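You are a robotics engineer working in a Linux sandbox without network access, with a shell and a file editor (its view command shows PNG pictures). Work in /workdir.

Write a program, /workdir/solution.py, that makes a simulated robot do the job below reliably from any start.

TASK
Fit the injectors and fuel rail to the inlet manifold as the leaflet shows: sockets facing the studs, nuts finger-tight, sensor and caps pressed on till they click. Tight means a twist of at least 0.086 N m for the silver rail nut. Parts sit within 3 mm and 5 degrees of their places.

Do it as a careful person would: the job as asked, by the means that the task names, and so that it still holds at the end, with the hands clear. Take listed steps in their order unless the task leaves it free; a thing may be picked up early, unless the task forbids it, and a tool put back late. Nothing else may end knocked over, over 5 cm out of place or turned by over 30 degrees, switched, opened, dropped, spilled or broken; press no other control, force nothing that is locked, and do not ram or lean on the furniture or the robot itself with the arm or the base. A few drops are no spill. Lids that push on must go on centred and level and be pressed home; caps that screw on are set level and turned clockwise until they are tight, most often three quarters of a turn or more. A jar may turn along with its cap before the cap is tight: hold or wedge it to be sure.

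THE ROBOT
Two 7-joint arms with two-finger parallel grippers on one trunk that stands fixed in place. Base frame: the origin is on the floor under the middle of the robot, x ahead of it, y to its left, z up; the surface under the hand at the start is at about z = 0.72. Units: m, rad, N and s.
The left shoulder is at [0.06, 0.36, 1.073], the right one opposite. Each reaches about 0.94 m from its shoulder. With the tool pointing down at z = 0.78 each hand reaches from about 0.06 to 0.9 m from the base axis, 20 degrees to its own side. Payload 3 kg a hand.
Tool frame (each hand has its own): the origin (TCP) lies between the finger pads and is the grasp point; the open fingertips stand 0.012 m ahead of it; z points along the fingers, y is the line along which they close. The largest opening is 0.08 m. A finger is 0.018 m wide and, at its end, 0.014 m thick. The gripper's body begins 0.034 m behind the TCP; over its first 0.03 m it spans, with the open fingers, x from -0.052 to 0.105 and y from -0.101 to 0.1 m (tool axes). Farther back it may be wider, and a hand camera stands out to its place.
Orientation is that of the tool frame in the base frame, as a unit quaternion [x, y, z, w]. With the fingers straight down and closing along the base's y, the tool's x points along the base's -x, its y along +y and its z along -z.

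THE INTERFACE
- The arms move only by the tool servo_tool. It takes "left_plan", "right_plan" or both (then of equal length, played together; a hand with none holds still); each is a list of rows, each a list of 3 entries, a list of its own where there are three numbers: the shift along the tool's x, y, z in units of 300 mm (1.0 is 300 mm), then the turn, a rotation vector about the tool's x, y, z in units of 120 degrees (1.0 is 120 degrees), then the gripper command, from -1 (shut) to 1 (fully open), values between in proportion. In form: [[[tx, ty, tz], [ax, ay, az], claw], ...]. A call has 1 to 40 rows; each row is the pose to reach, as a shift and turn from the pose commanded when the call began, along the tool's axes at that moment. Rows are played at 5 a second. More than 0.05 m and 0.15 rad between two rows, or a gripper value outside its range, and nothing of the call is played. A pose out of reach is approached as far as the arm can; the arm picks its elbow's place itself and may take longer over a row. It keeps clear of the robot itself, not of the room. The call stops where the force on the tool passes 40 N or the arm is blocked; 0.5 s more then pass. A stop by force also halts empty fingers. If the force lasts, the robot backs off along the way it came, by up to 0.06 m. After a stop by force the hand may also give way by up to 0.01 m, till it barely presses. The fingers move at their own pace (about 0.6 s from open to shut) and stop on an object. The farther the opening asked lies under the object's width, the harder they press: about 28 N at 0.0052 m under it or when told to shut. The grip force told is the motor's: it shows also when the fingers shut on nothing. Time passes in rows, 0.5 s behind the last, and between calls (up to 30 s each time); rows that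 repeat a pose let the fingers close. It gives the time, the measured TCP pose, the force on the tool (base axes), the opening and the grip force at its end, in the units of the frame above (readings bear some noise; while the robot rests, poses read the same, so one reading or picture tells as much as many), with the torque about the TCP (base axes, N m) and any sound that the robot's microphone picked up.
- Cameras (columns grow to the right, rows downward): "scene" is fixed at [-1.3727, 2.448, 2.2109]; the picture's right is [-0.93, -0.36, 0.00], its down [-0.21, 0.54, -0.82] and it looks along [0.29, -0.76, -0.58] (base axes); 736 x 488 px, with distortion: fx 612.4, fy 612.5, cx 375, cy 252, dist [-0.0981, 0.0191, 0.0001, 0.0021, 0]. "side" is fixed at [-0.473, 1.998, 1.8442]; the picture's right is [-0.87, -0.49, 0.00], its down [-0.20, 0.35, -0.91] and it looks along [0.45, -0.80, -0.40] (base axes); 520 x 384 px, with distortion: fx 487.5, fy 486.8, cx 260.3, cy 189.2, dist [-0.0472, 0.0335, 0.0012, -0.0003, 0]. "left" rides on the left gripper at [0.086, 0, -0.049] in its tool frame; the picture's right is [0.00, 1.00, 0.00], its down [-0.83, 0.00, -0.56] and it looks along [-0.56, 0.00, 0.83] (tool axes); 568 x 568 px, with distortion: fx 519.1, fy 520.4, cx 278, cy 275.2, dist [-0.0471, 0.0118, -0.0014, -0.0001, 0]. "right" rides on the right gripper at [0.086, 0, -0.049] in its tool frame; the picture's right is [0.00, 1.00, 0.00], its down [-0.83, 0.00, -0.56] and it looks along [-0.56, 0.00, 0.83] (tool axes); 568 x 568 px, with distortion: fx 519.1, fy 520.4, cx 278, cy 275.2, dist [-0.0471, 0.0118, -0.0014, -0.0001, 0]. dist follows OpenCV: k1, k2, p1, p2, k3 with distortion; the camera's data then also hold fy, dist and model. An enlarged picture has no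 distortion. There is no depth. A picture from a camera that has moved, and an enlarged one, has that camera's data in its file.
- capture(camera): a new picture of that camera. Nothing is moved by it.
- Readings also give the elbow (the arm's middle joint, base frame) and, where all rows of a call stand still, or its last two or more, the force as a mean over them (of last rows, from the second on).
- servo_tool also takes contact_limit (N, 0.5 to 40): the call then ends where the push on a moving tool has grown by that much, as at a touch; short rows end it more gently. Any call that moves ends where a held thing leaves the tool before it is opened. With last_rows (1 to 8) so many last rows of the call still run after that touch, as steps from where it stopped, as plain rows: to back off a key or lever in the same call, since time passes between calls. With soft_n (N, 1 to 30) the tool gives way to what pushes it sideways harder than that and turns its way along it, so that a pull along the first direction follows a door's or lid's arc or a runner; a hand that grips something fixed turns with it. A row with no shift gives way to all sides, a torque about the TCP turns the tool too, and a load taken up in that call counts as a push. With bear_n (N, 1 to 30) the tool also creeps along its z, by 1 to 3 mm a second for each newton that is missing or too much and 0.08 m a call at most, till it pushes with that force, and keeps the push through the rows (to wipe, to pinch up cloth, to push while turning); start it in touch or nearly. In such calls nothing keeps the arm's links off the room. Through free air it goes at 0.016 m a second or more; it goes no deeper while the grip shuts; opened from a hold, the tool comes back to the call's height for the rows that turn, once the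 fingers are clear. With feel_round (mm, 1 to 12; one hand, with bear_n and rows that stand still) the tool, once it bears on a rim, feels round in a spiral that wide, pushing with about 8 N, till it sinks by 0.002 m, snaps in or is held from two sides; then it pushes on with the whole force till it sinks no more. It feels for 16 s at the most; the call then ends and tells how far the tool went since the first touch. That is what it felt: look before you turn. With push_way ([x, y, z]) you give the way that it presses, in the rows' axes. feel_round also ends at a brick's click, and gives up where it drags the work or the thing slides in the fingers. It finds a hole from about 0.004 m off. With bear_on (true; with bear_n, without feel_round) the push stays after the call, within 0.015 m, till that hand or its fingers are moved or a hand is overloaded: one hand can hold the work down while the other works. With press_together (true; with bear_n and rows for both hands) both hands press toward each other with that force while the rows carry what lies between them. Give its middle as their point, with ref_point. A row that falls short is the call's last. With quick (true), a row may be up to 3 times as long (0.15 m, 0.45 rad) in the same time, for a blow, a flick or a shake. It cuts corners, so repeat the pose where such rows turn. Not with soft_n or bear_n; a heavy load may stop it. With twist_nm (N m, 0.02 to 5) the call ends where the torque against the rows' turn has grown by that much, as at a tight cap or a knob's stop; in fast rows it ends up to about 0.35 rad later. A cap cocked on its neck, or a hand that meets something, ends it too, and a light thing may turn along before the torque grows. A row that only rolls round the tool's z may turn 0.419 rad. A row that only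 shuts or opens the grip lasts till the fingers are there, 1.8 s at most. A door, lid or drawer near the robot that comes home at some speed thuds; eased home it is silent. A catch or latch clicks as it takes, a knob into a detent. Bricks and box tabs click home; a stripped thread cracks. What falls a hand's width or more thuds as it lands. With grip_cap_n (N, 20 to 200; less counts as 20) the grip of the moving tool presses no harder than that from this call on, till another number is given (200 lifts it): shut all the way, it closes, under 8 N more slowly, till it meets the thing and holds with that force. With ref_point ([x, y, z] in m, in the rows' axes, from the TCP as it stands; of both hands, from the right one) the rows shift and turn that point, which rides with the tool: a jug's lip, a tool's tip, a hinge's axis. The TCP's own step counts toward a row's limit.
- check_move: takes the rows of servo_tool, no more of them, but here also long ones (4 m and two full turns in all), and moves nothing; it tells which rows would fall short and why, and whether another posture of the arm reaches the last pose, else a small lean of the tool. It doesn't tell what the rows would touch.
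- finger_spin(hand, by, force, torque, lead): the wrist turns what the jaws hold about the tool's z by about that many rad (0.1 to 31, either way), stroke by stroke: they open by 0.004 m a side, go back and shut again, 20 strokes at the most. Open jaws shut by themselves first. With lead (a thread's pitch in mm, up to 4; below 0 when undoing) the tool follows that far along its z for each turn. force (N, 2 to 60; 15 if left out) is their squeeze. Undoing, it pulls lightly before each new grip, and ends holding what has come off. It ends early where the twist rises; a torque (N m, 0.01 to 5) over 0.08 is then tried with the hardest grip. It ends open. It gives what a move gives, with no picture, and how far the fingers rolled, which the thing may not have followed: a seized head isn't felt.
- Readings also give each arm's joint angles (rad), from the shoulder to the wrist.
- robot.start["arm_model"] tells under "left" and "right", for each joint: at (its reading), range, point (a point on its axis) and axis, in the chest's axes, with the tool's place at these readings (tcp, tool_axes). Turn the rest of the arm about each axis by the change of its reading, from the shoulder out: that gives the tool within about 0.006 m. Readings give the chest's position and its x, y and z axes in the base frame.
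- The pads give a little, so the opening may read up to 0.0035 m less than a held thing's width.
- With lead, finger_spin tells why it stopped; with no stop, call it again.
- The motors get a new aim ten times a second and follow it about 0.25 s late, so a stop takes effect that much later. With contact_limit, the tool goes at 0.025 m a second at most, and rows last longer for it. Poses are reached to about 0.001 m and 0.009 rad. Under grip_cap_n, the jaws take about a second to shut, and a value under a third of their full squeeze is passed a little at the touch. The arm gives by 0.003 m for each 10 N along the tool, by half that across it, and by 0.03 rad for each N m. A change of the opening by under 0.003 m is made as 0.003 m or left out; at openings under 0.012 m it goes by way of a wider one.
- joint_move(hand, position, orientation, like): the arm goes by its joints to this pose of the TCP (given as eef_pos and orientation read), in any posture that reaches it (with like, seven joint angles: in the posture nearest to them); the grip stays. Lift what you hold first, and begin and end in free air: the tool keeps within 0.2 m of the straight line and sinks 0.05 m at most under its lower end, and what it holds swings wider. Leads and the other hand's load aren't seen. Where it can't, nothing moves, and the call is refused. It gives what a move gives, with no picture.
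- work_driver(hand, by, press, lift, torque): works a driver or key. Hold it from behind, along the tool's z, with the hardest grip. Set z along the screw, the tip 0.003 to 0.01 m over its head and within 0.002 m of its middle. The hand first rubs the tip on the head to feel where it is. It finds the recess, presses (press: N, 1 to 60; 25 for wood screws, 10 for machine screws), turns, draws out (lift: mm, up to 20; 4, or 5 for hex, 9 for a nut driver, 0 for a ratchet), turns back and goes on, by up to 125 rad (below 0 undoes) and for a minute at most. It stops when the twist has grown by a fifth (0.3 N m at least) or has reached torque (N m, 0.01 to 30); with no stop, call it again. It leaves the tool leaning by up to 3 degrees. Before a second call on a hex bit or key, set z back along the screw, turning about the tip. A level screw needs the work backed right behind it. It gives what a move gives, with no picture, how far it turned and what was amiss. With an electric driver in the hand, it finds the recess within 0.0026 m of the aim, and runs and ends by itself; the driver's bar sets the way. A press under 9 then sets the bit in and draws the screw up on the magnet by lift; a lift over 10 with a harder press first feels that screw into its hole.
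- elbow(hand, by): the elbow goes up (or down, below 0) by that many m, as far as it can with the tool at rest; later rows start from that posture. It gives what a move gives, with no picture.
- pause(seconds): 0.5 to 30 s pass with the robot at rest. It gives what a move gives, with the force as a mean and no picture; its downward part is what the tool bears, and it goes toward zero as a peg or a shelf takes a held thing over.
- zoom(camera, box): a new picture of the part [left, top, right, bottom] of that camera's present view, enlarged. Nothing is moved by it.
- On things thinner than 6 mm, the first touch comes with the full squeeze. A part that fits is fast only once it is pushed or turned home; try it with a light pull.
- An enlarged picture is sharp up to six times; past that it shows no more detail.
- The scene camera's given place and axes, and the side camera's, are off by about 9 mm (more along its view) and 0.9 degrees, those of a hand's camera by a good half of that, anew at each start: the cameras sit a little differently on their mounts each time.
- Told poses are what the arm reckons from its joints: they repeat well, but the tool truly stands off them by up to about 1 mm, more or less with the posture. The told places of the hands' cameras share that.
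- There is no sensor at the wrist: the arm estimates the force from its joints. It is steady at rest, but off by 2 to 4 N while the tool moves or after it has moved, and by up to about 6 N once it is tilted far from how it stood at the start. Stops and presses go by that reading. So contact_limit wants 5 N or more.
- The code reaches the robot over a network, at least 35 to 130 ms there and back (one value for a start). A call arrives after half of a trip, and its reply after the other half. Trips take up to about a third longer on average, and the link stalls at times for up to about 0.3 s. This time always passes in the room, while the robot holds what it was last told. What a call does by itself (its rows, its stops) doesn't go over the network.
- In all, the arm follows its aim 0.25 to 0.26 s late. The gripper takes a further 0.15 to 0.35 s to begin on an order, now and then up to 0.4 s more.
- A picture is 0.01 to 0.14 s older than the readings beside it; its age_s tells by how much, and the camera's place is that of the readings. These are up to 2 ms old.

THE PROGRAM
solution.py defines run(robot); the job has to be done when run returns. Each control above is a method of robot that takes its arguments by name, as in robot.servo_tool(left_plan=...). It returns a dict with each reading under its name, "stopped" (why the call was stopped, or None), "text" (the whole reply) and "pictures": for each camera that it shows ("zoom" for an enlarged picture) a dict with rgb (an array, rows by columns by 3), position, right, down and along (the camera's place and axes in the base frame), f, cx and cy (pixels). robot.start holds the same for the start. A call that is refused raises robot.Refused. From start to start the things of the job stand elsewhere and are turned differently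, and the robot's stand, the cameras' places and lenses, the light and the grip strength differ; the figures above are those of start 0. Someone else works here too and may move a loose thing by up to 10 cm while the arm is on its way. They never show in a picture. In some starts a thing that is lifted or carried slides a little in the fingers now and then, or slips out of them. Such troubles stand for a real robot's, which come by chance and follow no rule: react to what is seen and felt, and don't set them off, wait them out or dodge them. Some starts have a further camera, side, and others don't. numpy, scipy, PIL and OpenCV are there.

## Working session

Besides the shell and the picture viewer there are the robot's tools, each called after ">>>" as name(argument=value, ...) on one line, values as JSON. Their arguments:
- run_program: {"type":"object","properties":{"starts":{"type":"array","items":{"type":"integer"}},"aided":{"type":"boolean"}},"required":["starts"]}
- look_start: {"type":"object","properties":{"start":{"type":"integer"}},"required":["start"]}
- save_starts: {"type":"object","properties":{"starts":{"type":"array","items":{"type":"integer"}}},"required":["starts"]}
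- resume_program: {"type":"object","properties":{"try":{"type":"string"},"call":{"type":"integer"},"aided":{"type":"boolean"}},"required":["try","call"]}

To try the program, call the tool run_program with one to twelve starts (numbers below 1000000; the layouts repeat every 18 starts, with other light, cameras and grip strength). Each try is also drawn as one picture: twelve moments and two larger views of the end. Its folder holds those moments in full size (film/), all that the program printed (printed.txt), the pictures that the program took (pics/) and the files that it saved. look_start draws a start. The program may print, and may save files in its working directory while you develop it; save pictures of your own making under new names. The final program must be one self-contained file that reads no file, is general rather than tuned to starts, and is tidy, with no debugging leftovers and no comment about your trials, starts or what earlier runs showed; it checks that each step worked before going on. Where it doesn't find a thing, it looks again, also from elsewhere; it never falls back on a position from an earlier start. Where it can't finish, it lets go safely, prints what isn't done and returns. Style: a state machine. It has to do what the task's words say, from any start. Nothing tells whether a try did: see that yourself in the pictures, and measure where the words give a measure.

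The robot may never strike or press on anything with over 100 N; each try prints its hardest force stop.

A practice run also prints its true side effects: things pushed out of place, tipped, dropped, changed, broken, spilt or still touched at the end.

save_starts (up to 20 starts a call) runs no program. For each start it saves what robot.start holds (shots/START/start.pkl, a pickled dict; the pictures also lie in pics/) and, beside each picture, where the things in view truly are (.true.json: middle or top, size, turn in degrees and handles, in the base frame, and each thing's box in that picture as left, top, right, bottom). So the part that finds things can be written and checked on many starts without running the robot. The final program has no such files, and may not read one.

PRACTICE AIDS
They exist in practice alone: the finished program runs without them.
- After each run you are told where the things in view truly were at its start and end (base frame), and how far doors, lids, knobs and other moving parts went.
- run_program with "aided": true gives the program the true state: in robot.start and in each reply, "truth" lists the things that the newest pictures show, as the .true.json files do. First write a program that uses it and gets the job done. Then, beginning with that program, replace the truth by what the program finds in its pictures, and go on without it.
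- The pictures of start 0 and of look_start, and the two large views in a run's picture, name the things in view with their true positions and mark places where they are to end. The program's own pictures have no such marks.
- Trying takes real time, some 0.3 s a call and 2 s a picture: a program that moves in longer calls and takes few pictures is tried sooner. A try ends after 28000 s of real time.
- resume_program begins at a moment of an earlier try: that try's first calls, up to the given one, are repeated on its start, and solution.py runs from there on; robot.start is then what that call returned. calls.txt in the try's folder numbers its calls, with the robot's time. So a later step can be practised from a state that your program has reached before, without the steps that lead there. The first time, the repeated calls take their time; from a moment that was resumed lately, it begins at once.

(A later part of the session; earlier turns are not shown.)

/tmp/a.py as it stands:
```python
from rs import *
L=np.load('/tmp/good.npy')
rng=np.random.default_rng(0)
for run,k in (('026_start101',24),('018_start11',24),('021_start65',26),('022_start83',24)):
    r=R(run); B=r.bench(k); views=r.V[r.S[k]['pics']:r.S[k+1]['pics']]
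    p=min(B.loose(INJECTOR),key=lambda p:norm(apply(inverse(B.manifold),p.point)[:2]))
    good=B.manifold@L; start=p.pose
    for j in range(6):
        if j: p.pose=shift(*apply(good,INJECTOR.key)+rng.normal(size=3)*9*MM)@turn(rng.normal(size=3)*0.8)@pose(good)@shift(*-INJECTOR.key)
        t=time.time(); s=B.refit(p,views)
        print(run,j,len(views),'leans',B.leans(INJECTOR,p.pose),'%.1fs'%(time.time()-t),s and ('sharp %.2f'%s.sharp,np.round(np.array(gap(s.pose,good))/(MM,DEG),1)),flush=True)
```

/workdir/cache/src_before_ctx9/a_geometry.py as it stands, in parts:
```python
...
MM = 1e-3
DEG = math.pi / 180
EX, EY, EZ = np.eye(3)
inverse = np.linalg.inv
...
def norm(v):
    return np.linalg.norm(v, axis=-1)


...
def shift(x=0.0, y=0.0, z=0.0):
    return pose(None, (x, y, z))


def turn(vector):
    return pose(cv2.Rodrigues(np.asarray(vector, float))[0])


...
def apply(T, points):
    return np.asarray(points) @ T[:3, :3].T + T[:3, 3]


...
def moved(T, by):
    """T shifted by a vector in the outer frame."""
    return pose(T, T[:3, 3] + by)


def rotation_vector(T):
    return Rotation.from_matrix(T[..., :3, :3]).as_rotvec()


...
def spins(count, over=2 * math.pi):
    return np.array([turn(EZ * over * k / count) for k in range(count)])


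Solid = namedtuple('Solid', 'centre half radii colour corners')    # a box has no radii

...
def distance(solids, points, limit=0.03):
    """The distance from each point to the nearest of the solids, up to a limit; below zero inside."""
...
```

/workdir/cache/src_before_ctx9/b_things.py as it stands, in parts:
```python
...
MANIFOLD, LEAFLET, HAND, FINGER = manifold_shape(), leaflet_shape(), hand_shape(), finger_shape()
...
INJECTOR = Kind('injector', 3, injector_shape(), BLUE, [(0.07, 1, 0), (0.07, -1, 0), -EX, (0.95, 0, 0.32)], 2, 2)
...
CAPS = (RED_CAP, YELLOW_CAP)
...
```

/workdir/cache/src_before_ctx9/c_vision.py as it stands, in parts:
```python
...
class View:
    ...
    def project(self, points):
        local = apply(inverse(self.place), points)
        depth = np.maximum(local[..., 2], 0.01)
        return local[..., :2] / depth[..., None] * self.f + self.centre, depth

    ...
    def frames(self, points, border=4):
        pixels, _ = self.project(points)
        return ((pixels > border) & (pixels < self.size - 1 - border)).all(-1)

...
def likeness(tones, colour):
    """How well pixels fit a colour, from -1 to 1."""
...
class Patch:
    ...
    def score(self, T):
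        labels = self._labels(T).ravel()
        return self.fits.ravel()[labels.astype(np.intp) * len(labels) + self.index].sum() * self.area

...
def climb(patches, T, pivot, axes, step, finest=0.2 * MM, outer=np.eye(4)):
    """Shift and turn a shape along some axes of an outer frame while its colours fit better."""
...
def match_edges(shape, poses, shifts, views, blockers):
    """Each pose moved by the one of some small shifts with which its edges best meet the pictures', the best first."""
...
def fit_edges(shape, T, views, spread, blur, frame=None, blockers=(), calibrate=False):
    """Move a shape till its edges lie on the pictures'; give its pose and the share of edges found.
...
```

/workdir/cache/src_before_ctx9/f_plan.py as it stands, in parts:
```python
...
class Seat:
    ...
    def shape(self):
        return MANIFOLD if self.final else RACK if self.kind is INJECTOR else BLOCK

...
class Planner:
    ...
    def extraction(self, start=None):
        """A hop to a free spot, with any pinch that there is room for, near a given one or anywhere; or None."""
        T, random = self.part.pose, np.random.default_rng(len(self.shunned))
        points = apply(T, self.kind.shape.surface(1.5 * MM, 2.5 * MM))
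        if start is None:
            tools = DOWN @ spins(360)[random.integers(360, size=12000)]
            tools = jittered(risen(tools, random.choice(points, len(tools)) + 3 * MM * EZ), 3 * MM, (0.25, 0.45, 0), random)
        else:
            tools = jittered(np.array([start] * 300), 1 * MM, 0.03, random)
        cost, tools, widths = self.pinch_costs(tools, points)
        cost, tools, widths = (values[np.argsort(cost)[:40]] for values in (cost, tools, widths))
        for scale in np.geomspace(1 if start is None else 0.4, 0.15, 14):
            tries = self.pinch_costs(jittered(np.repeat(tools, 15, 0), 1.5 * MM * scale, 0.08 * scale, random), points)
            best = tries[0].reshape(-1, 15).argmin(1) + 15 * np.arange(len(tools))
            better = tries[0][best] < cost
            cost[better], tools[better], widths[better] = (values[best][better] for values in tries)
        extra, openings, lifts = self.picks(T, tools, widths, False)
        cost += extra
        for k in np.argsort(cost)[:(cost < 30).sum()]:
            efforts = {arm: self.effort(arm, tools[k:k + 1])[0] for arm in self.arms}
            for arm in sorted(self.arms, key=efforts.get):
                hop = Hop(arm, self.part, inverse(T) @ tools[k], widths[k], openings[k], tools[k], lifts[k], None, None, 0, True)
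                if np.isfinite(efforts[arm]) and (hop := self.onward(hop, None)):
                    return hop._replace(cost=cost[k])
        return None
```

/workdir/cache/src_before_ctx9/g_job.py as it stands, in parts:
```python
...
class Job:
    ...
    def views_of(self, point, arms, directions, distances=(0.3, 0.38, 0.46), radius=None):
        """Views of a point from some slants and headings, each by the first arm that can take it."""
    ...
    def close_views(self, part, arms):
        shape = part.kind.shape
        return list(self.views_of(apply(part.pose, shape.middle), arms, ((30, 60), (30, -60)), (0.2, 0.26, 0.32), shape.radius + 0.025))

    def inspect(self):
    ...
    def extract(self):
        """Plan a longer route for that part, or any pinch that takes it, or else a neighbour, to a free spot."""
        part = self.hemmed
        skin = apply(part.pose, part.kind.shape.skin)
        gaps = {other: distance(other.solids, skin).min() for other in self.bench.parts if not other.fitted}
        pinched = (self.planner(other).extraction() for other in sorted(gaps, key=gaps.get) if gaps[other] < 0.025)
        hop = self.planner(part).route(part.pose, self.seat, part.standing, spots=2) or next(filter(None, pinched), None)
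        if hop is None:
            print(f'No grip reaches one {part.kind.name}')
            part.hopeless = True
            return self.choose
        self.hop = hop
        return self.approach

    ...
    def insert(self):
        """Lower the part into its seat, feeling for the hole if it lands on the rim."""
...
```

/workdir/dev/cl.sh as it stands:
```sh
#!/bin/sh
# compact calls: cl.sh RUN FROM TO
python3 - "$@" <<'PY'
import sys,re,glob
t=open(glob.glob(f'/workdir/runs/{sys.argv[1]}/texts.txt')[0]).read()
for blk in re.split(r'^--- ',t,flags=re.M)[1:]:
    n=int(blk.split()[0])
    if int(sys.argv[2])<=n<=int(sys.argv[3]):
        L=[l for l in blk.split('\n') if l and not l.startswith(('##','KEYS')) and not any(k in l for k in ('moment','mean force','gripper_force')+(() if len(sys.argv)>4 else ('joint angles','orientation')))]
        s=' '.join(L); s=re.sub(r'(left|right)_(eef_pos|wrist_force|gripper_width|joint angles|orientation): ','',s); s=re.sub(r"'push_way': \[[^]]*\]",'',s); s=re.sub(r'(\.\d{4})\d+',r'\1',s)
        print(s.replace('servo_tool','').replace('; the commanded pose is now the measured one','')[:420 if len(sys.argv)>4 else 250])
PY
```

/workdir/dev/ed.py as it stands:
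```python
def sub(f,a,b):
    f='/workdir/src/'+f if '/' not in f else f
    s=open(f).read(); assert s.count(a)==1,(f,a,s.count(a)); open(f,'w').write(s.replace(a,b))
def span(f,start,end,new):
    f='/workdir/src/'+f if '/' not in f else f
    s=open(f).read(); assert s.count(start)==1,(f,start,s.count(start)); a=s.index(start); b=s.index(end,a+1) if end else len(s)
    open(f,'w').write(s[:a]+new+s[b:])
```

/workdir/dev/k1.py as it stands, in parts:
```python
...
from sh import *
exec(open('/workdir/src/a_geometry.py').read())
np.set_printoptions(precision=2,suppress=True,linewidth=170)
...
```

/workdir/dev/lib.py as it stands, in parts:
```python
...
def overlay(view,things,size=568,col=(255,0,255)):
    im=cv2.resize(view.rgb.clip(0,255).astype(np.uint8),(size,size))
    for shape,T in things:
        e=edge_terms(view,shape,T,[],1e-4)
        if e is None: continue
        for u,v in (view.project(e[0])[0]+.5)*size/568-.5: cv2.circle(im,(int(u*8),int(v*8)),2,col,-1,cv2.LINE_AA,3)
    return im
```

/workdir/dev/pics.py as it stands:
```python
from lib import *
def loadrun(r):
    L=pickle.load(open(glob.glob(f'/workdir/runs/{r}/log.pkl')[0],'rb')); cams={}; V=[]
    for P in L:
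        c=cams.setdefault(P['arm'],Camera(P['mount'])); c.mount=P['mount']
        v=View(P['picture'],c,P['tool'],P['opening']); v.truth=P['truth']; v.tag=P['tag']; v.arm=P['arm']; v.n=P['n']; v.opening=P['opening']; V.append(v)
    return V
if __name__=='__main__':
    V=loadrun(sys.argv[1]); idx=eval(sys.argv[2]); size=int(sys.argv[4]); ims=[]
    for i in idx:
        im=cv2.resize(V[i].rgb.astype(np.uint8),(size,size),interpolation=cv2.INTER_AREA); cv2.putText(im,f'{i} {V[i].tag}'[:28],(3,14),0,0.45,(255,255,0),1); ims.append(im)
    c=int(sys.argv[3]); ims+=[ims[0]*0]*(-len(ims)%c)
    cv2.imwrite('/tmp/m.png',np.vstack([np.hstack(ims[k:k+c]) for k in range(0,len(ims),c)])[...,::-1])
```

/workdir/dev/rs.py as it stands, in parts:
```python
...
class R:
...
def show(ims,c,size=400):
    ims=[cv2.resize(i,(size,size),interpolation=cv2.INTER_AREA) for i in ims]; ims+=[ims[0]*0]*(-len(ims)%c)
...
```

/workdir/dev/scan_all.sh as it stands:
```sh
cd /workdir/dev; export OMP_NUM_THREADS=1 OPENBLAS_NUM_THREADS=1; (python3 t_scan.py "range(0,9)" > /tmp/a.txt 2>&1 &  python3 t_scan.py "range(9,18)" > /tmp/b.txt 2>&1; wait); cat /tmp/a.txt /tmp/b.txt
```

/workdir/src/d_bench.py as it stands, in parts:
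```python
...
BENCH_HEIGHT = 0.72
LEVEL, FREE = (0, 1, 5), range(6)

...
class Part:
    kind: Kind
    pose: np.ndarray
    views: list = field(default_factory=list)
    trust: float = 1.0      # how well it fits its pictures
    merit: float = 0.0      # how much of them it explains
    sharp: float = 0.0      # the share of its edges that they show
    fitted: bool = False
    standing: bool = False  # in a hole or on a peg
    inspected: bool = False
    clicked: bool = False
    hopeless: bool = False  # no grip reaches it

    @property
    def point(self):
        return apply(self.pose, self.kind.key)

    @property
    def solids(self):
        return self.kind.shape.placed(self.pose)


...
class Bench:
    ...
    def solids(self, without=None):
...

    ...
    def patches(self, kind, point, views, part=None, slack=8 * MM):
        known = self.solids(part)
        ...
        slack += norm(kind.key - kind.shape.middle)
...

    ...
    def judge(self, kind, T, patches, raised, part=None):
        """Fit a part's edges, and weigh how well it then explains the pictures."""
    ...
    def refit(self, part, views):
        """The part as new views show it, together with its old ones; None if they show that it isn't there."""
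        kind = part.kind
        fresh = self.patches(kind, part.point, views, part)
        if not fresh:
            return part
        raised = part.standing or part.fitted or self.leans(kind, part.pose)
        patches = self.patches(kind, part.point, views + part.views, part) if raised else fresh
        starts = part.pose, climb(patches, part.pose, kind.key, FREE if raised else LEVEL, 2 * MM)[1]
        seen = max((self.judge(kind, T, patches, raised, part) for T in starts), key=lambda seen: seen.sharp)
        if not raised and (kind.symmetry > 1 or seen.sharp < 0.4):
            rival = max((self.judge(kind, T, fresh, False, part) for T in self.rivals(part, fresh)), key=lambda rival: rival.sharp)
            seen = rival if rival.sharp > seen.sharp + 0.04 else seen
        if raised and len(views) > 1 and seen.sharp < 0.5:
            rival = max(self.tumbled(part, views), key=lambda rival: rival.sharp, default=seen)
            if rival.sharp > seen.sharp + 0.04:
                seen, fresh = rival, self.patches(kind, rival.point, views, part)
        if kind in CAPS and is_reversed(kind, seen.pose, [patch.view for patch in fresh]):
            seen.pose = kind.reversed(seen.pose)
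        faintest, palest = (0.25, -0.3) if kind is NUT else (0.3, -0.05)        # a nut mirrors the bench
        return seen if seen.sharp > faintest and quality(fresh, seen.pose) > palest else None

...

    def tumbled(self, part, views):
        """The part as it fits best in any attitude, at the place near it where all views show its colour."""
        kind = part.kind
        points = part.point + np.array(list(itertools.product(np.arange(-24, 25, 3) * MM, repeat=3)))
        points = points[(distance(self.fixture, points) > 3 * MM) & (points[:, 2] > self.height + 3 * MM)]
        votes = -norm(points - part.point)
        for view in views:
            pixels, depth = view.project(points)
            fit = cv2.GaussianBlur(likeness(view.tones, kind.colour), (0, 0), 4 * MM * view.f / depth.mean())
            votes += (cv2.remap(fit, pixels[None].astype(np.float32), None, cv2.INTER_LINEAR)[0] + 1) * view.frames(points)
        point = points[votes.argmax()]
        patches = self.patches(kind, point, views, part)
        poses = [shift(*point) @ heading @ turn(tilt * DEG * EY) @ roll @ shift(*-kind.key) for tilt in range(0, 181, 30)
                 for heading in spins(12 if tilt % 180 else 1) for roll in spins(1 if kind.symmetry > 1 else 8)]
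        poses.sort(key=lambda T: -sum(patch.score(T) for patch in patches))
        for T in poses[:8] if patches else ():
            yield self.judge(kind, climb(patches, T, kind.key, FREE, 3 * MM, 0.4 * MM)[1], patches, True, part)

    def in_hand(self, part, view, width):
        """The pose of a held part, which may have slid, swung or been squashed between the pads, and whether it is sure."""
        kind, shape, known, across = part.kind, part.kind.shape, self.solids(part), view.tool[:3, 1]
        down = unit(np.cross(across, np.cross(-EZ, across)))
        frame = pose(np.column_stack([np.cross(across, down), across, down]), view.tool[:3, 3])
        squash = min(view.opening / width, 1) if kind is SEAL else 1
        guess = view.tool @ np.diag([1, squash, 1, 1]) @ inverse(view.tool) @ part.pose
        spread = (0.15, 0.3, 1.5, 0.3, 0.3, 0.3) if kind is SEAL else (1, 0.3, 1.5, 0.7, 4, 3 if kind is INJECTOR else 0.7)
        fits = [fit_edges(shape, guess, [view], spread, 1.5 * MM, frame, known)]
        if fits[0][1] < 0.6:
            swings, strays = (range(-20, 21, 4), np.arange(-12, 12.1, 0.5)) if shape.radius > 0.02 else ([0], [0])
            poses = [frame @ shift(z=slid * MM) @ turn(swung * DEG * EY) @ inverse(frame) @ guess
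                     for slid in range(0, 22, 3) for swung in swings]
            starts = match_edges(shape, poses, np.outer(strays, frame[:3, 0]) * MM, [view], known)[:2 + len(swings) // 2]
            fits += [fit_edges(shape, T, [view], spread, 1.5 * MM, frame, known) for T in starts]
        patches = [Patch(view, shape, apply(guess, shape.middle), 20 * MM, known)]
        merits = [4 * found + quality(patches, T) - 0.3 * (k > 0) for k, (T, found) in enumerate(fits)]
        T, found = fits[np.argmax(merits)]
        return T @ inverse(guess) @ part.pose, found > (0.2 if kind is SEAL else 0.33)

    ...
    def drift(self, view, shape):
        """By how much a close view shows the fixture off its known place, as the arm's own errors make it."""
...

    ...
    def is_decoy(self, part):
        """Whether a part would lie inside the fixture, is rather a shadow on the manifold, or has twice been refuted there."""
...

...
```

```bash
cd /workdir && cat > /tmp/e.py <<'E'
import sys; sys.path.insert(0,'/workdir/dev')
from ed import *
sub('d_bench.py',"""        if raised and len(views) > 1 and seen.sharp < 0.5:
            rival = max(self.tumbled(part, views), key=lambda rival: rival.sharp, default=seen)
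            if rival.sharp > seen.sharp + 0.04:
                seen, fresh = rival, self.patches(kind, rival.point, views, part)
""","""        if raised and len(views) > 1 and seen.sharp < 0.5 and (there := self.patches(kind, point := self.focus(part, views), views, part)):
            rival = self.tumbled(part, point, there)
            seen, fresh = (rival, there) if rival.sharp > seen.sharp + 0.04 else (seen, fresh)
""")
span('d_bench.py',"    def tumbled(self, part, views):","    def in_hand(",'''    def focus(self, part, views):
        """The place near a part where all views show its colour."""
        points = part.point + lattice(24 * MM, 3 * MM)
        votes = -norm(points - part.point) - 9 * ((distance(self.fixture, points) < 3 * MM) | (points[:, 2] < self.height + 3 * MM))
        for view in views:
            pixels, depth = view.project(points)
            fit = cv2.GaussianBlur(likeness(view.tones, part.kind.colour), (0, 0), 4 * MM * view.f / depth.mean())
            votes += (cv2.remap(fit, pixels[None].astype(np.float32), None, cv2.INTER_LINEAR)[0] + 1) * view.frames(points)
        return points[votes.argmax()]

    def tumbled(self, part, point, patches):
        """The part as it fits best round a point, in any attitude."""
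        kind, views, rolls = part.kind, [patch.view for patch in patches], 1 if part.kind.symmetry > 1 else 8
        poses = [shift(*point) @ heading @ turn(tilt * DEG * EY) @ roll @ shift(*-kind.key)
                 for tilt in range(0, 181, 30) for heading in spins(12 if tilt % 180 else 1) for roll in spins(rolls)]
        poses.sort(key=lambda T: -sum(patch.score(T) for patch in patches))
        starts, found = [climb(patches, T, kind.key, FREE, 3 * MM, 0.4 * MM)[1] for T in poses[:8]], []
        for _ in range(3):
            found += [self.judge(kind, T, patches, True, part) for T in starts]
            best = max(found, key=lambda seen: seen.sharp)
            starts = match_edges(kind.shape, best.pose @ spins(3 * rolls), lattice(3 * MM, 0.75 * MM), views, self.solids(part))[:3]
        return best

''')
sub('a_geometry.py',"""Solid = namedtuple(""","""def lattice(reach, step):
    \"\"\"The points of a grid in a cube round the origin.\"\"\"
    return np.array(list(itertools.product(np.arange(-reach, reach + step / 2, step), repeat=3)))


Solid = namedtuple(""")
E
python3 /tmp/e.py && sed -i "s/,('022_start83',24)//" /tmp/a.py && ./py /tmp/a.py
```

```text
026_start101 0 2 leans True 4.3s ('sharp 0.44', array([1.2, 1.9]))
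026_start101 1 2 leans True 4.2s ('sharp 0.50', array([0.4, 1. ]))
026_start101 2 2 leans True 4.4s ('sharp 0.43', array([1. , 1.7]))
026_start101 3 2 leans True 4.9s ('sharp 0.43', array([0.9, 1.5]))
026_start101 4 2 leans True 4.9s ('sharp 0.50', array([0.4, 1. ]))
026_start101 5 2 leans True 4.9s ('sharp 0.50', array([0.4, 1. ]))
018_start11 0 2 leans True 5.3s ('sharp 0.38', array([0.6, 0.9]))
018_start11 1 2 leans True 5.1s ('sharp 0.39', array([2. , 2.6]))
018_start11 2 2 leans True 5.0s ('sharp 0.39', array([2. , 2.6]))
018_start11 3 2 leans True 5.1s ('sharp 0.39', array([2. , 2.6]))
018_start11 4 2 leans True 5.2s ('sharp 0.39', array([2. , 2.6]))
018_start11 5 2 leans True 5.2s ('sharp 0.39', array([2. , 2.6]))
021_start65 0 2 leans True 0.7s ('sharp 0.59', array([0., 0.]))
021_start65 1 2 leans True 4.5s ('sharp 0.50', array([1.3, 0.7]))
021_start65 2 2 leans True 4.4s ('sharp 0.42', array([1.5, 0.8]))
021_start65 3 2 leans True 4.8s ('sharp 0.42', array([1.4, 0.7]))
021_start65 4 2 leans True 5.1s ('sharp 0.42', array([1.5, 0.8]))
021_start65 5 2 leans True 5.3s ('sharp 0.42', array([1.5, 0.8]))
```

```bash
cd /workdir && cat > /tmp/e.py <<'E'
import sys; sys.path.insert(0,'/workdir/dev')
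from ed import *
span('d_bench.py',"        if raised and len(views) > 1 and seen.sharp < 0.5","        if kind in CAPS and","""        if raised and len(views) > 1 and seen.sharp < 0.5:
            point = self.focus(part, views)
            if there := self.patches(kind, point, views, part):
                rival = self.tumbled(part, point, self.patches(kind, point, views + part.views, part))
                seen, fresh = (rival, there) if rival.sharp > seen.sharp + 0.04 else (seen, fresh)
""")
E
python3 /tmp/e.py && ./py /tmp/a.py
```

```text
026_start101 0 2 leans True 7.4s ('sharp 0.50', array([0.4, 1. ]))
026_start101 1 2 leans True 7.7s ('sharp 0.50', array([0.4, 1. ]))
026_start101 2 2 leans True 7.6s ('sharp 0.50', array([0.4, 1. ]))
026_start101 3 2 leans True 7.6s ('sharp 0.50', array([0.4, 1. ]))
026_start101 4 2 leans True 7.5s ('sharp 0.50', array([0.4, 1. ]))
026_start101 5 2 leans True 7.7s ('sharp 0.50', array([0.4, 1. ]))
018_start11 0 2 leans True 7.3s ('sharp 0.38', array([0.6, 0.9]))
018_start11 1 2 leans True 6.7s ('sharp 0.38', array([0.6, 0.9]))
018_start11 2 2 leans True 6.0s ('sharp 0.38', array([0.6, 0.9]))
018_start11 3 2 leans True 6.0s ('sharp 0.38', array([0.6, 0.9]))
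018_start11 4 2 leans True 6.1s ('sharp 0.38', array([0.6, 0.8]))
018_start11 5 2 leans True 6.1s ('sharp 0.38', array([0.6, 0.8]))
021_start65 0 2 leans True 0.6s ('sharp 0.59', array([0., 0.]))
021_start65 1 2 leans True 6.6s ('sharp 0.50', array([1.3, 0.7]))
021_start65 2 2 leans True 6.6s ('sharp 0.50', array([1.3, 0.7]))
021_start65 3 2 leans True 7.4s ('sharp 0.50', array([1.3, 0.7]))
021_start65 4 2 leans True 6.7s ('sharp 0.50', array([1.3, 0.7]))
021_start65 5 2 leans True 6.6s ('sharp 0.50', array([1.3, 0.7]))
```

```bash
cd /workdir && cat > /tmp/e.py <<'E'
import sys; sys.path.insert(0,'/workdir/dev')
from ed import *
sub('d_bench.py',"""                seen, fresh = (rival, there) if rival.sharp > seen.sharp + 0.04 else (seen, fresh)
""","""                if rival.sharp > seen.sharp + 0.04 and rival.trust > 0.2 and not self.is_decoy(rival):
                    seen, fresh = rival, there
""")
sub('d_bench.py',"""    hopeless: bool = False  # no grip reaches it

""","""    refusals: int = 0       # how often no grip was found for it

    @property
    def hopeless(self):
        return self.refusals >= 3

""")
sub('g_job.py',"""            part.hopeless = True
""","""            part.refusals, part.inspected = part.refusals + 1, False
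""")
sub('g_job.py',"""        shape = part.kind.shape
        return list(self.views_of(apply(part.pose, shape.middle), arms, ((30, 60), (30, -60)), (0.2, 0.26, 0.32), shape.radius + 0.025))
""","""        shape, heading = part.kind.shape, (0, 50, -50)[part.refusals % 3]
        directions = (30, heading + 60), (30, heading - 60)
        return list(self.views_of(apply(part.pose, shape.middle), arms, directions, (0.2, 0.26, 0.32), shape.radius + 0.025))
""")
sub('f_plan.py',"np.random.default_rng(len(self.shunned))","np.random.default_rng([len(self.shunned), self.part.refusals])")
E
python3 /tmp/e.py && sed -i "s/'sharp %.2f'%s.sharp,/'sharp %.2f trust %.2f'%(s.sharp,s.trust),/; s/range(6)/range(2)/" /tmp/a.py && ./py /tmp/a.py; grep -n hopeless dev/*.py src/*.py; cat dev/x_run.py
```

```text
026_start101 0 2 leans True 6.8s ('sharp 0.50 trust 0.45', array([0.4, 1. ]))
026_start101 1 2 leans True 6.2s ('sharp 0.50 trust 0.44', array([0.4, 1. ]))
018_start11 0 2 leans True 6.1s ('sharp 0.38 trust 0.24', array([0.6, 0.9]))
018_start11 1 2 leans True 6.0s ('sharp 0.38 trust 0.25', array([0.6, 0.9]))
021_start65 0 2 leans True 0.6s ('sharp 0.59 trust 0.48', array([0., 0.]))
021_start65 1 2 leans True 6.0s ('sharp 0.50 trust 0.41', array([1.3, 0.7]))
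src/d_bench.py:24:    def hopeless(self):
src/g_job.py:173:        if self.hop is not None and self.hop.part in parts and not self.shunned and not self.hop.part.hopeless:
src/g_job.py:175:        routes = {part: self.planner(part).route(part.pose, seat, part.standing) for part in parts if not part.hopeless}


import pickle,time,os,traceback
np.set_printoptions(precision=2,suppress=True,linewidth=200)
LOG=[]; SNAP=[]; TXT=open('texts.txt','w'); TR=open('trace.txt','w'); TAG=['']; NCALL=[0]; KEYS=set(); T0=time.time()
def note(*a):
    s=' '.join(str(x) for x in a); TR.write(s+'\n'); TR.flush(); TXT.write('## '+s+'\n')
_call=Link.call
def call(self,control,**a):
    try: r=_call(self,control,**a)
    except Trouble as e: note('   REFUSED',e); raise
    NCALL[0]+=1
    new=set(r)-KEYS
    if new: KEYS.update(new); TXT.write(f'KEYS {sorted(new)}\n')
    arm=a.get('hand') or a.get('camera') or ('left' if 'left_plan' in a else 'right'); other='right_' if arm=='left' else 'left_'
    txt='\n'.join(l for l in r['text'].split('\n') if not l.startswith(('chest','truth',other)) and '_elbow' not in l and 'joints allow' not in l)
    TXT.write(f"--- {NCALL[0]} {TAG[0]} {control} {({k:(len(v) if k.endswith('plan') else v) for k,v in a.items()})}\n{txt[:1500]}\n"); TXT.flush()
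    if r.get('stopped') or 'heard:' in r['text']: note('    ',NCALL[0],control,(r.get('stopped') or '')[:110],[l for l in r['text'].split('\n') if l.startswith('heard')] or '')
    self.last=r
    return r
Link.call=call
_look=Arm.look
def look(self,*a,**k):
    v=_look(self,*a,**k); r=self.link.last
    LOG.append(dict(picture=dict(r['pictures']['zoom']),arm=self.name,tag=TAG[0],tool=v.tool,mount=self.camera.mount,opening=self.opening,truth=r.get('truth'),n=NCALL[0]))
    v.n=len(LOG)-1; v.truth=r.get('truth')
    return v
Arm.look=look
def rel(job,p): return (apply(inverse(job.bench.manifold),p)*1e3).round().astype(int)
def snapshot(job,name):
    B=job.bench; h=job.hop
    SNAP.append(dict(state=name,call=NCALL[0],pics=len(LOG),manifold=B.manifold,leaflet=B.leaflet,outline=B.outline,height=B.height,
        parts=[dict(kind=KINDS.index(p.kind),pose=p.pose,views=[v.n for v in p.views],trust=p.trust,fitted=p.fitted,standing=p.standing,inspected=p.inspected,clicked=p.clicked) for p in B.parts],
        seats=[None if s.part not in B.parts else B.parts.index(s.part) for s in job.seats], arm=job.arm.name,
        cams=[None if a.camera is None else (a.camera.mount,a.camera.cast,a.told_mount) for a in job.arms],
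        reading={k:v for k,v in job.link.reading.items() if k not in ('pictures','text','truth')},
        held=B.parts.index(job.held) if job.held in B.parts else None, home=job.home,
        hop=None if h is None else dict(h._asdict(),arm=h.arm.name,part=B.parts.index(h.part) if h.part in B.parts else None,seat=None if h.seat is None else (job.seats+HOLDERS).index(h.seat))))
def describe(job):
    h=job.hop; G=h.grip
    where='SEAT' if h.seat and h.seat.final else 'holder%s'%(h.seat.spot,) if h.seat else 'spot%s'%(h.target[:2,3].round(2),)
    return f"{h.arm.name[0]} {h.part.kind.name} at {rel(job,h.part.point)} -> {where} c{h.cost:.1f} th{np.degrees(np.arccos(np.clip(-G[2,2],-1,1))):.0f} pick{np.degrees(np.arccos(np.clip(-h.pick[2,2],-1,1))):.0f} tip{apply(G,(0,0,.012))[2]*1e3:.0f} w{h.width*1e3:.0f}+{(h.opening-h.width)*1e3:.0f}"
def traced(name):
    f=getattr(Job,name)
    def g(self):
        TAG[0]=name; snapshot(self,name); t=time.process_time(); n=len(LOG); h=self.hop
        note(f"[{len(SNAP)-1}] t{self.link.reading['t']:.0f} c{NCALL[0]} p{n} {name}")
        try: nxt=f(self)
        except Trouble as e: note('    TROUBLE',e); raise
        except Exception: note('    CRASH',traceback.format_exc()); print('CRASH'); raise
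        if name in ('choose','approach','replan','extract') and self.hop is not h and self.hop is not None: note('    ',describe(self))
        if name=='carry' and h is not None: d=inverse(h.grip)@self.hop.grip; note('     slide',(d[:3,3]*1e3).round(1),(rotation_vector(d)/DEG).round(1),'drift',((self.home[:3,3]-(self.hop.target@self.hop.grip)[:3,3])*1e3).round(1),'open %.1f'%(self.arm.opening*1e3))
        if name=='insert': note('     left %.1f'%(self.height_left()*1e3))
        if name in('calibrate','search'): note('     missing',{k.name:self.bench.missing(k) for k in KINDS if self.bench.missing(k)})
        if time.process_time()-t>5: note('     cpu %.1f'%(time.process_time()-t))
        return nxt
    g.__name__=name; setattr(Job,name,g)
for _n in [n for n in ('survey calibrate search choose approach pick carry put_down insert tighten release check review recover finish give_up inspect extract shove clear replan set_aside retighten').split() if hasattr(Job,n)]: traced(_n)
_near=Bench.near_seat
def near(self,part,home,views):
    s=_near(self,part,home,views)
    note('     near_seat',len(views),part.kind.name,None if s is None else (((apply(s,part.kind.key)-apply(home,part.kind.key))*1e3).round(1),(rotation_vector(inverse(home)@s)/DEG).round(1)))
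    return s
Bench.near_seat=near
_refit=Bench.refit
def refit(self,part,views):
    s=_refit(self,part,views)
    note('     refit',None if s is None else (((s.point-part.point)*1e3).round(1),'%.0f deg'%(gap(s.pose,part.pose)[1]/DEG),'sharp %.2f'%s.sharp))
    return s
Bench.refit=refit
_inh=Bench.in_hand
def inh(self,part,view,w):
    T,sure=_inh(self,part,view,w)
    if not sure: note('     UNSURE')
    if view.truth:
        c=apply(T,part.kind.shape.middle); t=min(view.truth,key=lambda t:norm(c-t['centre'])); R=view.tool[:3,:3]
        note('     in_hand truth-guess',((t['centre']-apply(part.pose,part.kind.shape.middle))*1e3).round(1),'truth-fit',((t['centre']-c)*1e3).round(1),'tilt',t['tilt'],'fit %.0f'%(angle(T[:3,2],EZ)/DEG),'yaw',t['yaw'])
    return T,sure
Bench.in_hand=inh
def restore(job,S):
    B=job.bench; B.manifold,B.leaflet,B.outline,B.height=S['manifold'],S['leaflet'],S['outline'],S['height']
    B.parts=[Part(KINDS[p['kind']],p['pose'],[],p['trust'],0,0,p['fitted'],p['standing'],p['inspected'],p['clicked']) for p in S['parts']]
    for s,k in zip(job.seats,S['seats']): s.part=None if k is None else B.parts[k]
    for a,(m,c,t) in zip(job.arms,S['cams']): a.camera=Camera(m); a.camera.cast=c; a.told_mount=t
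    job.arm=job.arms[S['arm']=='right']; job.views=None; job.home=S['home']
    job.held=None if S['held'] is None else B.parts[S['held']]
    job.seat=next((s for s in job.seats if s.part is None),None)
    h=S['hop']
    if h and h['part'] is not None: job.hop=Hop(**dict(h,arm=job.arms[h['arm']=='right'],part=B.parts[h['part']],seat=None if h['seat'] is None else (job.seats+HOLDERS)[h['seat']]))
RESUME=None     # (run folder, snapshot number)
SETUP=None
def run(robot):
    if RESUME:
        S0=pickle.load(open('/workdir/shots/0/start.pkl','rb'))
        robot.start['pictures']=S0['pictures']; robot.start.setdefault('arm_model',S0['arm_model'])
    job=Job(robot)
    try:
        if RESUME:
            S=pickle.load(open(f'/workdir/runs/{RESUME[0]}/snap.pkl','rb'))[RESUME[1]]; restore(job,S)
            if job.held is not None:
                job.arm.aim=job.hop.width-6*MM if job.held.kind is SEAL else 0
            job.survey=getattr(job,S['state'])
        if SETUP: SETUP(job)
        job.run()
    except Exception:
        note(traceback.format_exc()); raise
    finally:
        note('END t',job.link.reading['t'],'real %.0f'%(time.time()-T0)); snapshot(job,'end')
        pickle.dump(SNAP,open('snap.pkl','wb')); pickle.dump(LOG,open('log.pkl','wb'))
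```

```bash
cd /workdir && sed -i 's/rival.trust > 0.2 and not self.is_decoy/rival.trust > 0.1 and not self.is_decoy/' src/d_bench.py && for r in 98 99 105 103; do echo "=== $r"; grep -n -B9 -A12 -E "TROUBLE" runs/026_start$r/trace.txt | cut -d- -f2- | cut -c1-170; done
```

```text
=== 98
[1] t23 c18 p8 calibrate
     missing {}
     cpu 21.8
[2] t56 c37 p16 choose
     r seal at [-109  -68    7] -> SEAT c3.3 th0 pick0 tip7 w19+14
[3] t56 c37 p16 approach
     refit (array([0.7, 0.1, 0.1]), '0 deg', 'sharp 0.89')
     r seal at [-109  -68    7] -> SEAT c3.3 th0 pick0 tip7 w19+14
[4] t84 c40 p17 pick
11:    TROUBLE the grip on the seal is wrong
[5] t91 c45 p17 recover
[6] t93 c47 p18 choose
     l seal at [-40 172   6] -> SEAT c3.9 th0 pick0 tip7 w19+14
[7] t93 c47 p18 approach
     refit (array([ 0.4, -1.1,  0.2]), '0 deg', 'sharp 0.87')
     l seal at [-40 171   7] -> SEAT c3.7 th0 pick0 tip7 w19+14
[8] t102 c50 p19 pick
[9] t110 c55 p19 carry
     slide [-0.1 -0.2  1. ] [ 0. -0. -0.] drift [ 0.1 -0.5  0.4] open 15.8
[10] t115 c57 p20 insert
     59 servo_tool stopped in row 3 (left hand): the force on the tool changed by as much as was asked; the commanded pose now li 
     left 0.1
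=== 99
[7] t94 c47 p18 release
[8] t97 c50 p18 check
     near_seat 1 seal (array([-0.4, -0.3, -0.1]), array([ 0.1, -0.1, -0. ]))
[9] t97 c51 p19 choose
     l seal at [-56 340   7] -> SEAT c3.8 th0 pick0 tip7 w19+14
[10] t97 c51 p19 approach
     refit (array([ 0.9, -0.6,  0.1]), '0 deg', 'sharp 0.84')
     l seal at [-55 339   7] -> SEAT c3.8 th0 pick0 tip7 w19+14
[11] t105 c54 p20 pick
24:    TROUBLE the grip on the seal is wrong
[12] t112 c59 p20 recover
[13] t115 c61 p21 choose
     l seal at [-55 339   7] -> SEAT c4.7 th0 pick0 tip7 w19+14
[14] t115 c61 p21 approach
     refit None
[15] t117 c63 p22 search
     missing {}
[16] t120 c65 p23 choose
     l seal at [-103  418    6] -> SEAT c4.3 th0 pick0 tip7 w19+14
[17] t120 c65 p23 approach
     refit (array([ 1.2, -0.1,  0.3]), '0 deg', 'sharp 0.80')
     l seal at [-102  418    6] -> SEAT c4.3 th0 pick0 tip7 w19+14
=== 105
     left 0.9
[47] t278 c137 p34 release
[48] t281 c140 p34 choose
     r injector at [ 35 270  59] -> SEAT c1.5 th0 pick0 tip50 w30+14
[49] t281 c140 p34 approach
     refit (array([ 0.7, -1. ,  0.9]), '1 deg', 'sharp 0.61')
     r injector at [ 36 269  60] -> SEAT c1.5 th0 pick0 tip50 w30+14
[50] t293 c143 p35 pick
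     148 servo_tool stopped in row 6 (right hand): the held thing left the tool; the commanded pose is now the measured one 
102:    TROUBLE the injector is caught
[51] t301 c148 p35 recover
[52] t303 c149 p35 replan
     r injector at [ 35 270 125] -> SEAT c3.2 th0 pick0 tip50 w30+14
[53] t303 c149 p35 carry
     UNSURE
     slide [0. 0. 0.] [0. 0. 0.] drift [ 31.3 263.1 -44. ] open 9.6
[54] t308 c151 p36 set_aside
     155 servo_tool stopped in row 10 (right hand): the force on the tool changed by as much as was asked; the commanded pose now  
[55] t327 c158 p36 search
     missing {}
[56] t338 c163 p37 choose
     l injector at [181 438   9] -> holder(35, 270) c7.3 th80 pick11 tip58 w30+14
=== 103
     near_seat 2 spacer (array([ 1. ,  0.9, -0. ]), array([-0.1, -0.2,  0.1]))
     near_seat 2 spacer (array([ 1. ,  0.7, -1. ]), array([-0.2,  0.1,  0. ]))
[84] t454 c237 p60 choose
     r fuel rail at [ 175 -377   19] -> SEAT c2.6 th0 pick0 tip15 w19+14
[85] t454 c237 p60 approach
     refit (array([-0.5,  0.2,  0.8]), '0 deg', 'sharp 0.68')
     r fuel rail at [ 175 -377   20] -> SEAT c2.1 th0 pick0 tip15 w19+14
[86] t466 c240 p61 pick
     245 servo_tool stopped in row 6 (right hand): the held thing left the tool; the commanded pose is now the measured one 
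176:    TROUBLE the fuel rail has fallen back
[87] t473 c245 p61 recover
[88] t476 c247 p62 choose
     r fuel rail at [ 175 -377   20] -> SEAT c3.1 th0 pick0 tip12 w19+14
[89] t476 c247 p62 approach
     refit (array([-1. ,  0.2,  0.1]), '0 deg', 'sharp 0.69')
     r fuel rail at [ 174 -377   20] -> SEAT c3.1 th0 pick0 tip12 w19+14
[90] t478 c249 p63 approach
     refit (array([0.3, 0.3, 0.1]), '0 deg', 'sharp 0.66')
     r fuel rail at [ 174 -376   20] -> SEAT c3.1 th0 pick0 tip12 w19+14
[91] t479 c251 p64 pick
[92] t487 c256 p64 carry
     slide [ 0.  -0.1  0.1] [ 0.4 -0.1 -0. ] drift [ 0.   0.1 -0.2] open 18.7
```

```bash
cd /workdir && grep -n -B14 -A16 -E "near_seat [23] injector" runs/026_start99/trace.txt | cut -d- -f2- | cut -c1-170 | head -120
```

```text
[57] t307 c154 p40 release
[58] t310 c157 p40 choose
     l injector at [ 35 270  59] -> SEAT c1.9 th0 pick0 tip53 w17+14
[59] t310 c157 p40 approach
     refit (array([ 0.4, -0. ,  1. ]), '0 deg', 'sharp 0.63')
     l injector at [ 35 270  60] -> SEAT c1.6 th0 pick0 tip53 w17+14
[60] t315 c159 p41 pick
[61] t323 c164 p41 carry
     slide [ 0.2 -0.1  0.4] [0.  0.  0.2] drift [-0.1 -0.1  0.7] open 16.0
[62] t329 c166 p42 insert
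     left 0.8
[63] t333 c168 p42 release
[64] t337 c171 p42 check
     near_seat 1 injector (array([0.6, 0. , 0.7]), array([-0. ,  0.3,  4.6]))
125:     near_seat 3 injector (array([0.1, 0.1, 0.5]), array([ 0.7,  0.3, 10.1]))
[65] t352 c177 p45 choose
     l injector at [ 0  0 98] -> SEAT c0.8 th12 pick12 tip53 w17+14
[66] t352 c177 p45 approach
     refit (array([0.1, 0.2, 0.5]), '1 deg', 'sharp 0.47')
     l injector at [ 0  0 98] -> SEAT c0.7 th12 pick11 tip53 w17+14
[67] t361 c180 p46 pick
[68] t370 c185 p46 carry
     slide [-0.2 -0.   0.1] [-0.6 -0.8 -0.2] drift [-0.1 -0.1  0.7] open 16.1
[69] t371 c187 p47 insert
     left 0.5
[70] t375 c189 p47 release
[71] t379 c192 p47 check
     near_seat 1 injector (array([-0.1,  0.2, -0. ]), array([ 0. ,  0.2, -0.2]))
[72] t379 c193 p48 choose
     l injector at [132 376   9] -> holder(35, 270) c7.4 th80 pick11 tip55 w30+14
[73] t379 c193 p48 approach
-
[78] t410 c207 p50 choose
     l injector at [ 35 270  59] -> SEAT c1.7 th0 pick0 tip53 w17+14
[79] t410 c207 p50 approach
     refit (array([0. , 0.5, 1.1]), '0 deg', 'sharp 0.64')
     l injector at [ 35 270  60] -> SEAT c1.4 th0 pick0 tip53 w17+14
[80] t414 c209 p51 pick
[81] t422 c214 p51 carry
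     slide [ 0.2 -0.1 -0.3] [ 0.  -0.2 -0.9] drift [-0.3 -0.3  0.6] open 16.1
[82] t428 c216 p52 insert
     218 servo_tool stopped in row 10 (left hand): the force on the tool changed by as much as was asked; the commanded pose now l 
     left 0.5
[83] t432 c218 p52 release
[84] t436 c221 p52 check
     near_seat 1 injector (array([ 0.7, -0.2,  0.9]), array([-0.1,  0.4, -2.8]))
0.2,  0.2]), array([ 0. ,  0.1, -7. ]))
[85] t449 c226 p55 choose
     r injector at [ 0 78 98] -> SEAT c0.7 th12 pick12 tip53 w17+14
[86] t449 c226 p55 approach
     refit (array([0.5, 0. , 0.1]), '1 deg', 'sharp 0.44')
     r injector at [ 0 78 98] -> SEAT c0.7 th12 pick11 tip53 w17+14
[87] t459 c229 p56 pick
[88] t467 c234 p56 carry
     slide [ 0.8  0.2 -0.4] [ 1.2  0.1 -7.2] drift [ 0.5 -0.9  0. ] open 16.0
[89] t468 c236 p57 replan
     r injector at [  1  78 135] -> SEAT c0.1 th12 pick11 tip54 w17+14
[90] t468 c236 p57 carry
     slide [0. 0. 0.] [ 0.1 -0.1 -0.1] drift [ 0.6 -0.8 -0.1] open 16.0
[91] t471 c238 p58 insert
     left 0.2
[92] t476 c240 p58 release
[93] t480 c243 p58 check
-
     r spacer at [  58 -177   15] -> SEAT c1.3 th12 pick12 tip14 w17+14
[103] t518 c263 p63 approach
     refit (array([-0. ,  0.3,  0.1]), '0 deg', 'sharp 0.85')
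     r spacer at [  58 -177   15] -> SEAT c1.3 th12 pick12 tip14 w17+14
[104] t520 c265 p64 pick
[105] t528 c270 p64 carry
     slide [0.1 0.2 0.2] [ 0.3 -0.4 -0.1] drift [ 0.2 -0.6  0.2] open 16.3
[106] t532 c272 p65 insert
     left -0.5
[107] t538 c274 p65 release
[108] t541 c277 p65 check
     near_seat 1 spacer (array([ 0.1,  0.3, -0.9]), array([0.1, 0.1, 0. ]))
[109] t541 c278 p66 choose
[110] t541 c278 p66 review
214:     near_seat 2 injector (array([0.5, 0.2, 0.1]), array([0.1, 0.2, 1. ]))
215:     near_seat 2 injector (array([0.2, 0.4, 0.3]), array([0.5, 0.3, 0.4]))
0.4,  0.7]), array([0.3, 0.3, 0.3]))
     near_seat 2 spacer (array([-0.1,  0.4,  0.4]), array([-0.3, -0.1, -0. ]))
     near_seat 2 spacer (array([ 0.2,  0.8, -0.2]), array([0.2, 0.3, 0. ]))
[111] t550 c292 p78 choose
     r fuel rail at [  64 -466   19] -> SEAT c2.3 th0 pick0 tip15 w19+14
[112] t550 c292 p78 approach
     refit (array([ 0.2, -0.7,  0.6]), '0 deg', 'sharp 0.69')
     r fuel rail at [  65 -467   20] -> SEAT c2.2 th0 pick0 tip15 w19+14
[113] t556 c294 p79 pick
[114] t564 c299 p79 carry
     slide [-1.2  0.1 -0.1] [ 0.1 -0.3  0.1] drift [ 0.2 -0.9 -0. ] open 18.8
[115] t570 c301 p80 insert
     left -0.6
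[116] t573 c303 p80 release
[117] t577 c306 p80 check
     near_seat 1 fuel rail (array([ 0.9,  0.1, -0.3]), array([ 0.2,  0.5, -0.2]))
[118] t577 c307 p81 choose
```

```bash
cd /workdir && cat > /tmp/a.py <<'E'
from rs import *
r=R('026_start99')
ims=[]
for k,idx in ((64,(42,43,44)),(84,(52,53,54))):
    job=r.job(k); B=job.bench; part=job.hop.part; seat=job.seat
    views=[r.V[i] for i in idx]
    home=moved(seat.home(B),B.drift(views[0],MANIFOLD))
    known=B.solids(part)
    for vs in ([views[0]],[views[1]],[views[2]],views):
        out=[]
        for a in range(-24,25,4):
            T,f=fit_edges(INJECTOR.shape,home@turn(a*DEG*EZ),vs,(0.7,0.7,2,2,2,5),1.5*MM,blockers=known)
            out.append('%5.1f:%.2f'%(rotation_vector(inverse(home)@T)[2]/DEG,f))
        print(k,len(vs),' '.join(out))
    ims+=[overlay(v,[(INJECTOR.shape,home)]) for v in views]
show(ims,3,420)
E
./py /tmp/a.py; dev/cl.sh 026_start99 214 222 | cut -c1-220
```

```text
64 1 -20.2:0.59 -15.4:0.60 -13.8:0.60  -8.9:0.60  -4.0:0.60  -2.8:0.60   4.6:0.61   8.3:0.62   9.2:0.64   9.2:0.64   9.2:0.64   9.3:0.64  22.4:0.60
64 1 -22.4:0.51 -16.5:0.52 -15.8:0.52 -12.4:0.52 -12.0:0.52  -4.3:0.53  -4.2:0.53   9.2:0.62   9.2:0.62   9.3:0.62   9.4:0.62   9.4:0.62   9.4:0.62
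64 1 -19.9:0.55 -19.7:0.55 -18.0:0.55 -12.4:0.54   9.5:0.60   9.6:0.61   9.6:0.61   9.7:0.61   9.8:0.61   9.8:0.61   9.9:0.62   9.9:0.62  10.0:0.62
64 3 -18.5:0.42 -15.0:0.42 -14.8:0.41 -10.1:0.44  -3.3:0.40  10.1:0.48  10.1:0.48  10.1:0.48  10.1:0.48  10.1:0.48  10.1:0.48  10.2:0.48  10.2:0.48
84 1 -23.5:0.61 -14.7:0.62  -6.4:0.65  -6.3:0.65  -6.3:0.65  -6.0:0.65  -2.8:0.64  -2.7:0.64  -0.9:0.63   3.5:0.61  13.8:0.62  15.7:0.61  19.8:0.61
84 1  -6.8:0.66  -6.7:0.66  -6.6:0.66  -6.6:0.66  -6.5:0.66  -6.5:0.66  -6.4:0.65  -6.5:0.65  -6.4:0.65   9.6:0.58  12.1:0.57  21.1:0.58  21.3:0.58
84 1  -7.0:0.65  -7.0:0.65  -7.0:0.65  -6.9:0.66  -6.9:0.66  -6.8:0.66  -6.8:0.66  -6.7:0.66  12.0:0.55  12.3:0.56  12.4:0.56  21.3:0.55  21.7:0.55
84 3  -7.2:0.49  -7.1:0.49  -7.1:0.49  -7.1:0.49  -7.0:0.49  -7.0:0.49  -7.0:0.49  -6.9:0.49  -6.9:0.50  -6.9:0.50  13.3:0.45  15.7:0.44  20.2:0.42
214 pick  {'left_plan': 9, 'contact_limit': 15} t: 422.5 [0.6622, 0.2005, 0.8304] [0.7, -0.8, 0.5] 0.016
215 carry  {'left_plan': 22} t: 428.1 [0.6276, 0.0077, 0.8685] [0.2, -0.1, 0.7] 0.0161
216 carry zoom {'camera': 'left', 'box': [68.8029, 139.6489, 493.5228, 564.3688]} 1.31 times; it has an f, cx and cy of its own
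217 insert  {'left_plan': 3, 'contact_limit': 8} t: 429.5 [0.6282, 0.0075, 0.856] [-0.3, -0.6, -0.6] 0.0161
218 insert  {'left_plan': 10, 'contact_limit': 7} t: 432.4 [0.6282, 0.0073, 0.8299] [0.7, -0.5, 0.5] 0.0161 stopped in row 10 (left hand): the force on the tool changed by as much as was asked; the commanded pose now lie
219 release  {'left_plan': 1} t: 434.1 [0.6282, 0.0073, 0.83] [0.9, -0.5, 0.5] 0.0241
220 release  {'left_plan': 2} t: 435.0 [0.6281, 0.0076, 0.8445] [2.5, -2.0, 0.9] 0.0241
221 release  {'left_plan': 3} t: 436.2 [0.6282, 0.0074, 0.8896] [-0.6, -0.5, -1.5] 0.0241
222 check zoom {'camera': 'left', 'box': [111.7288, 110.9043, 448.7280, 447.9035]} 1.67 times; it has an f, cx and cy of its own
```

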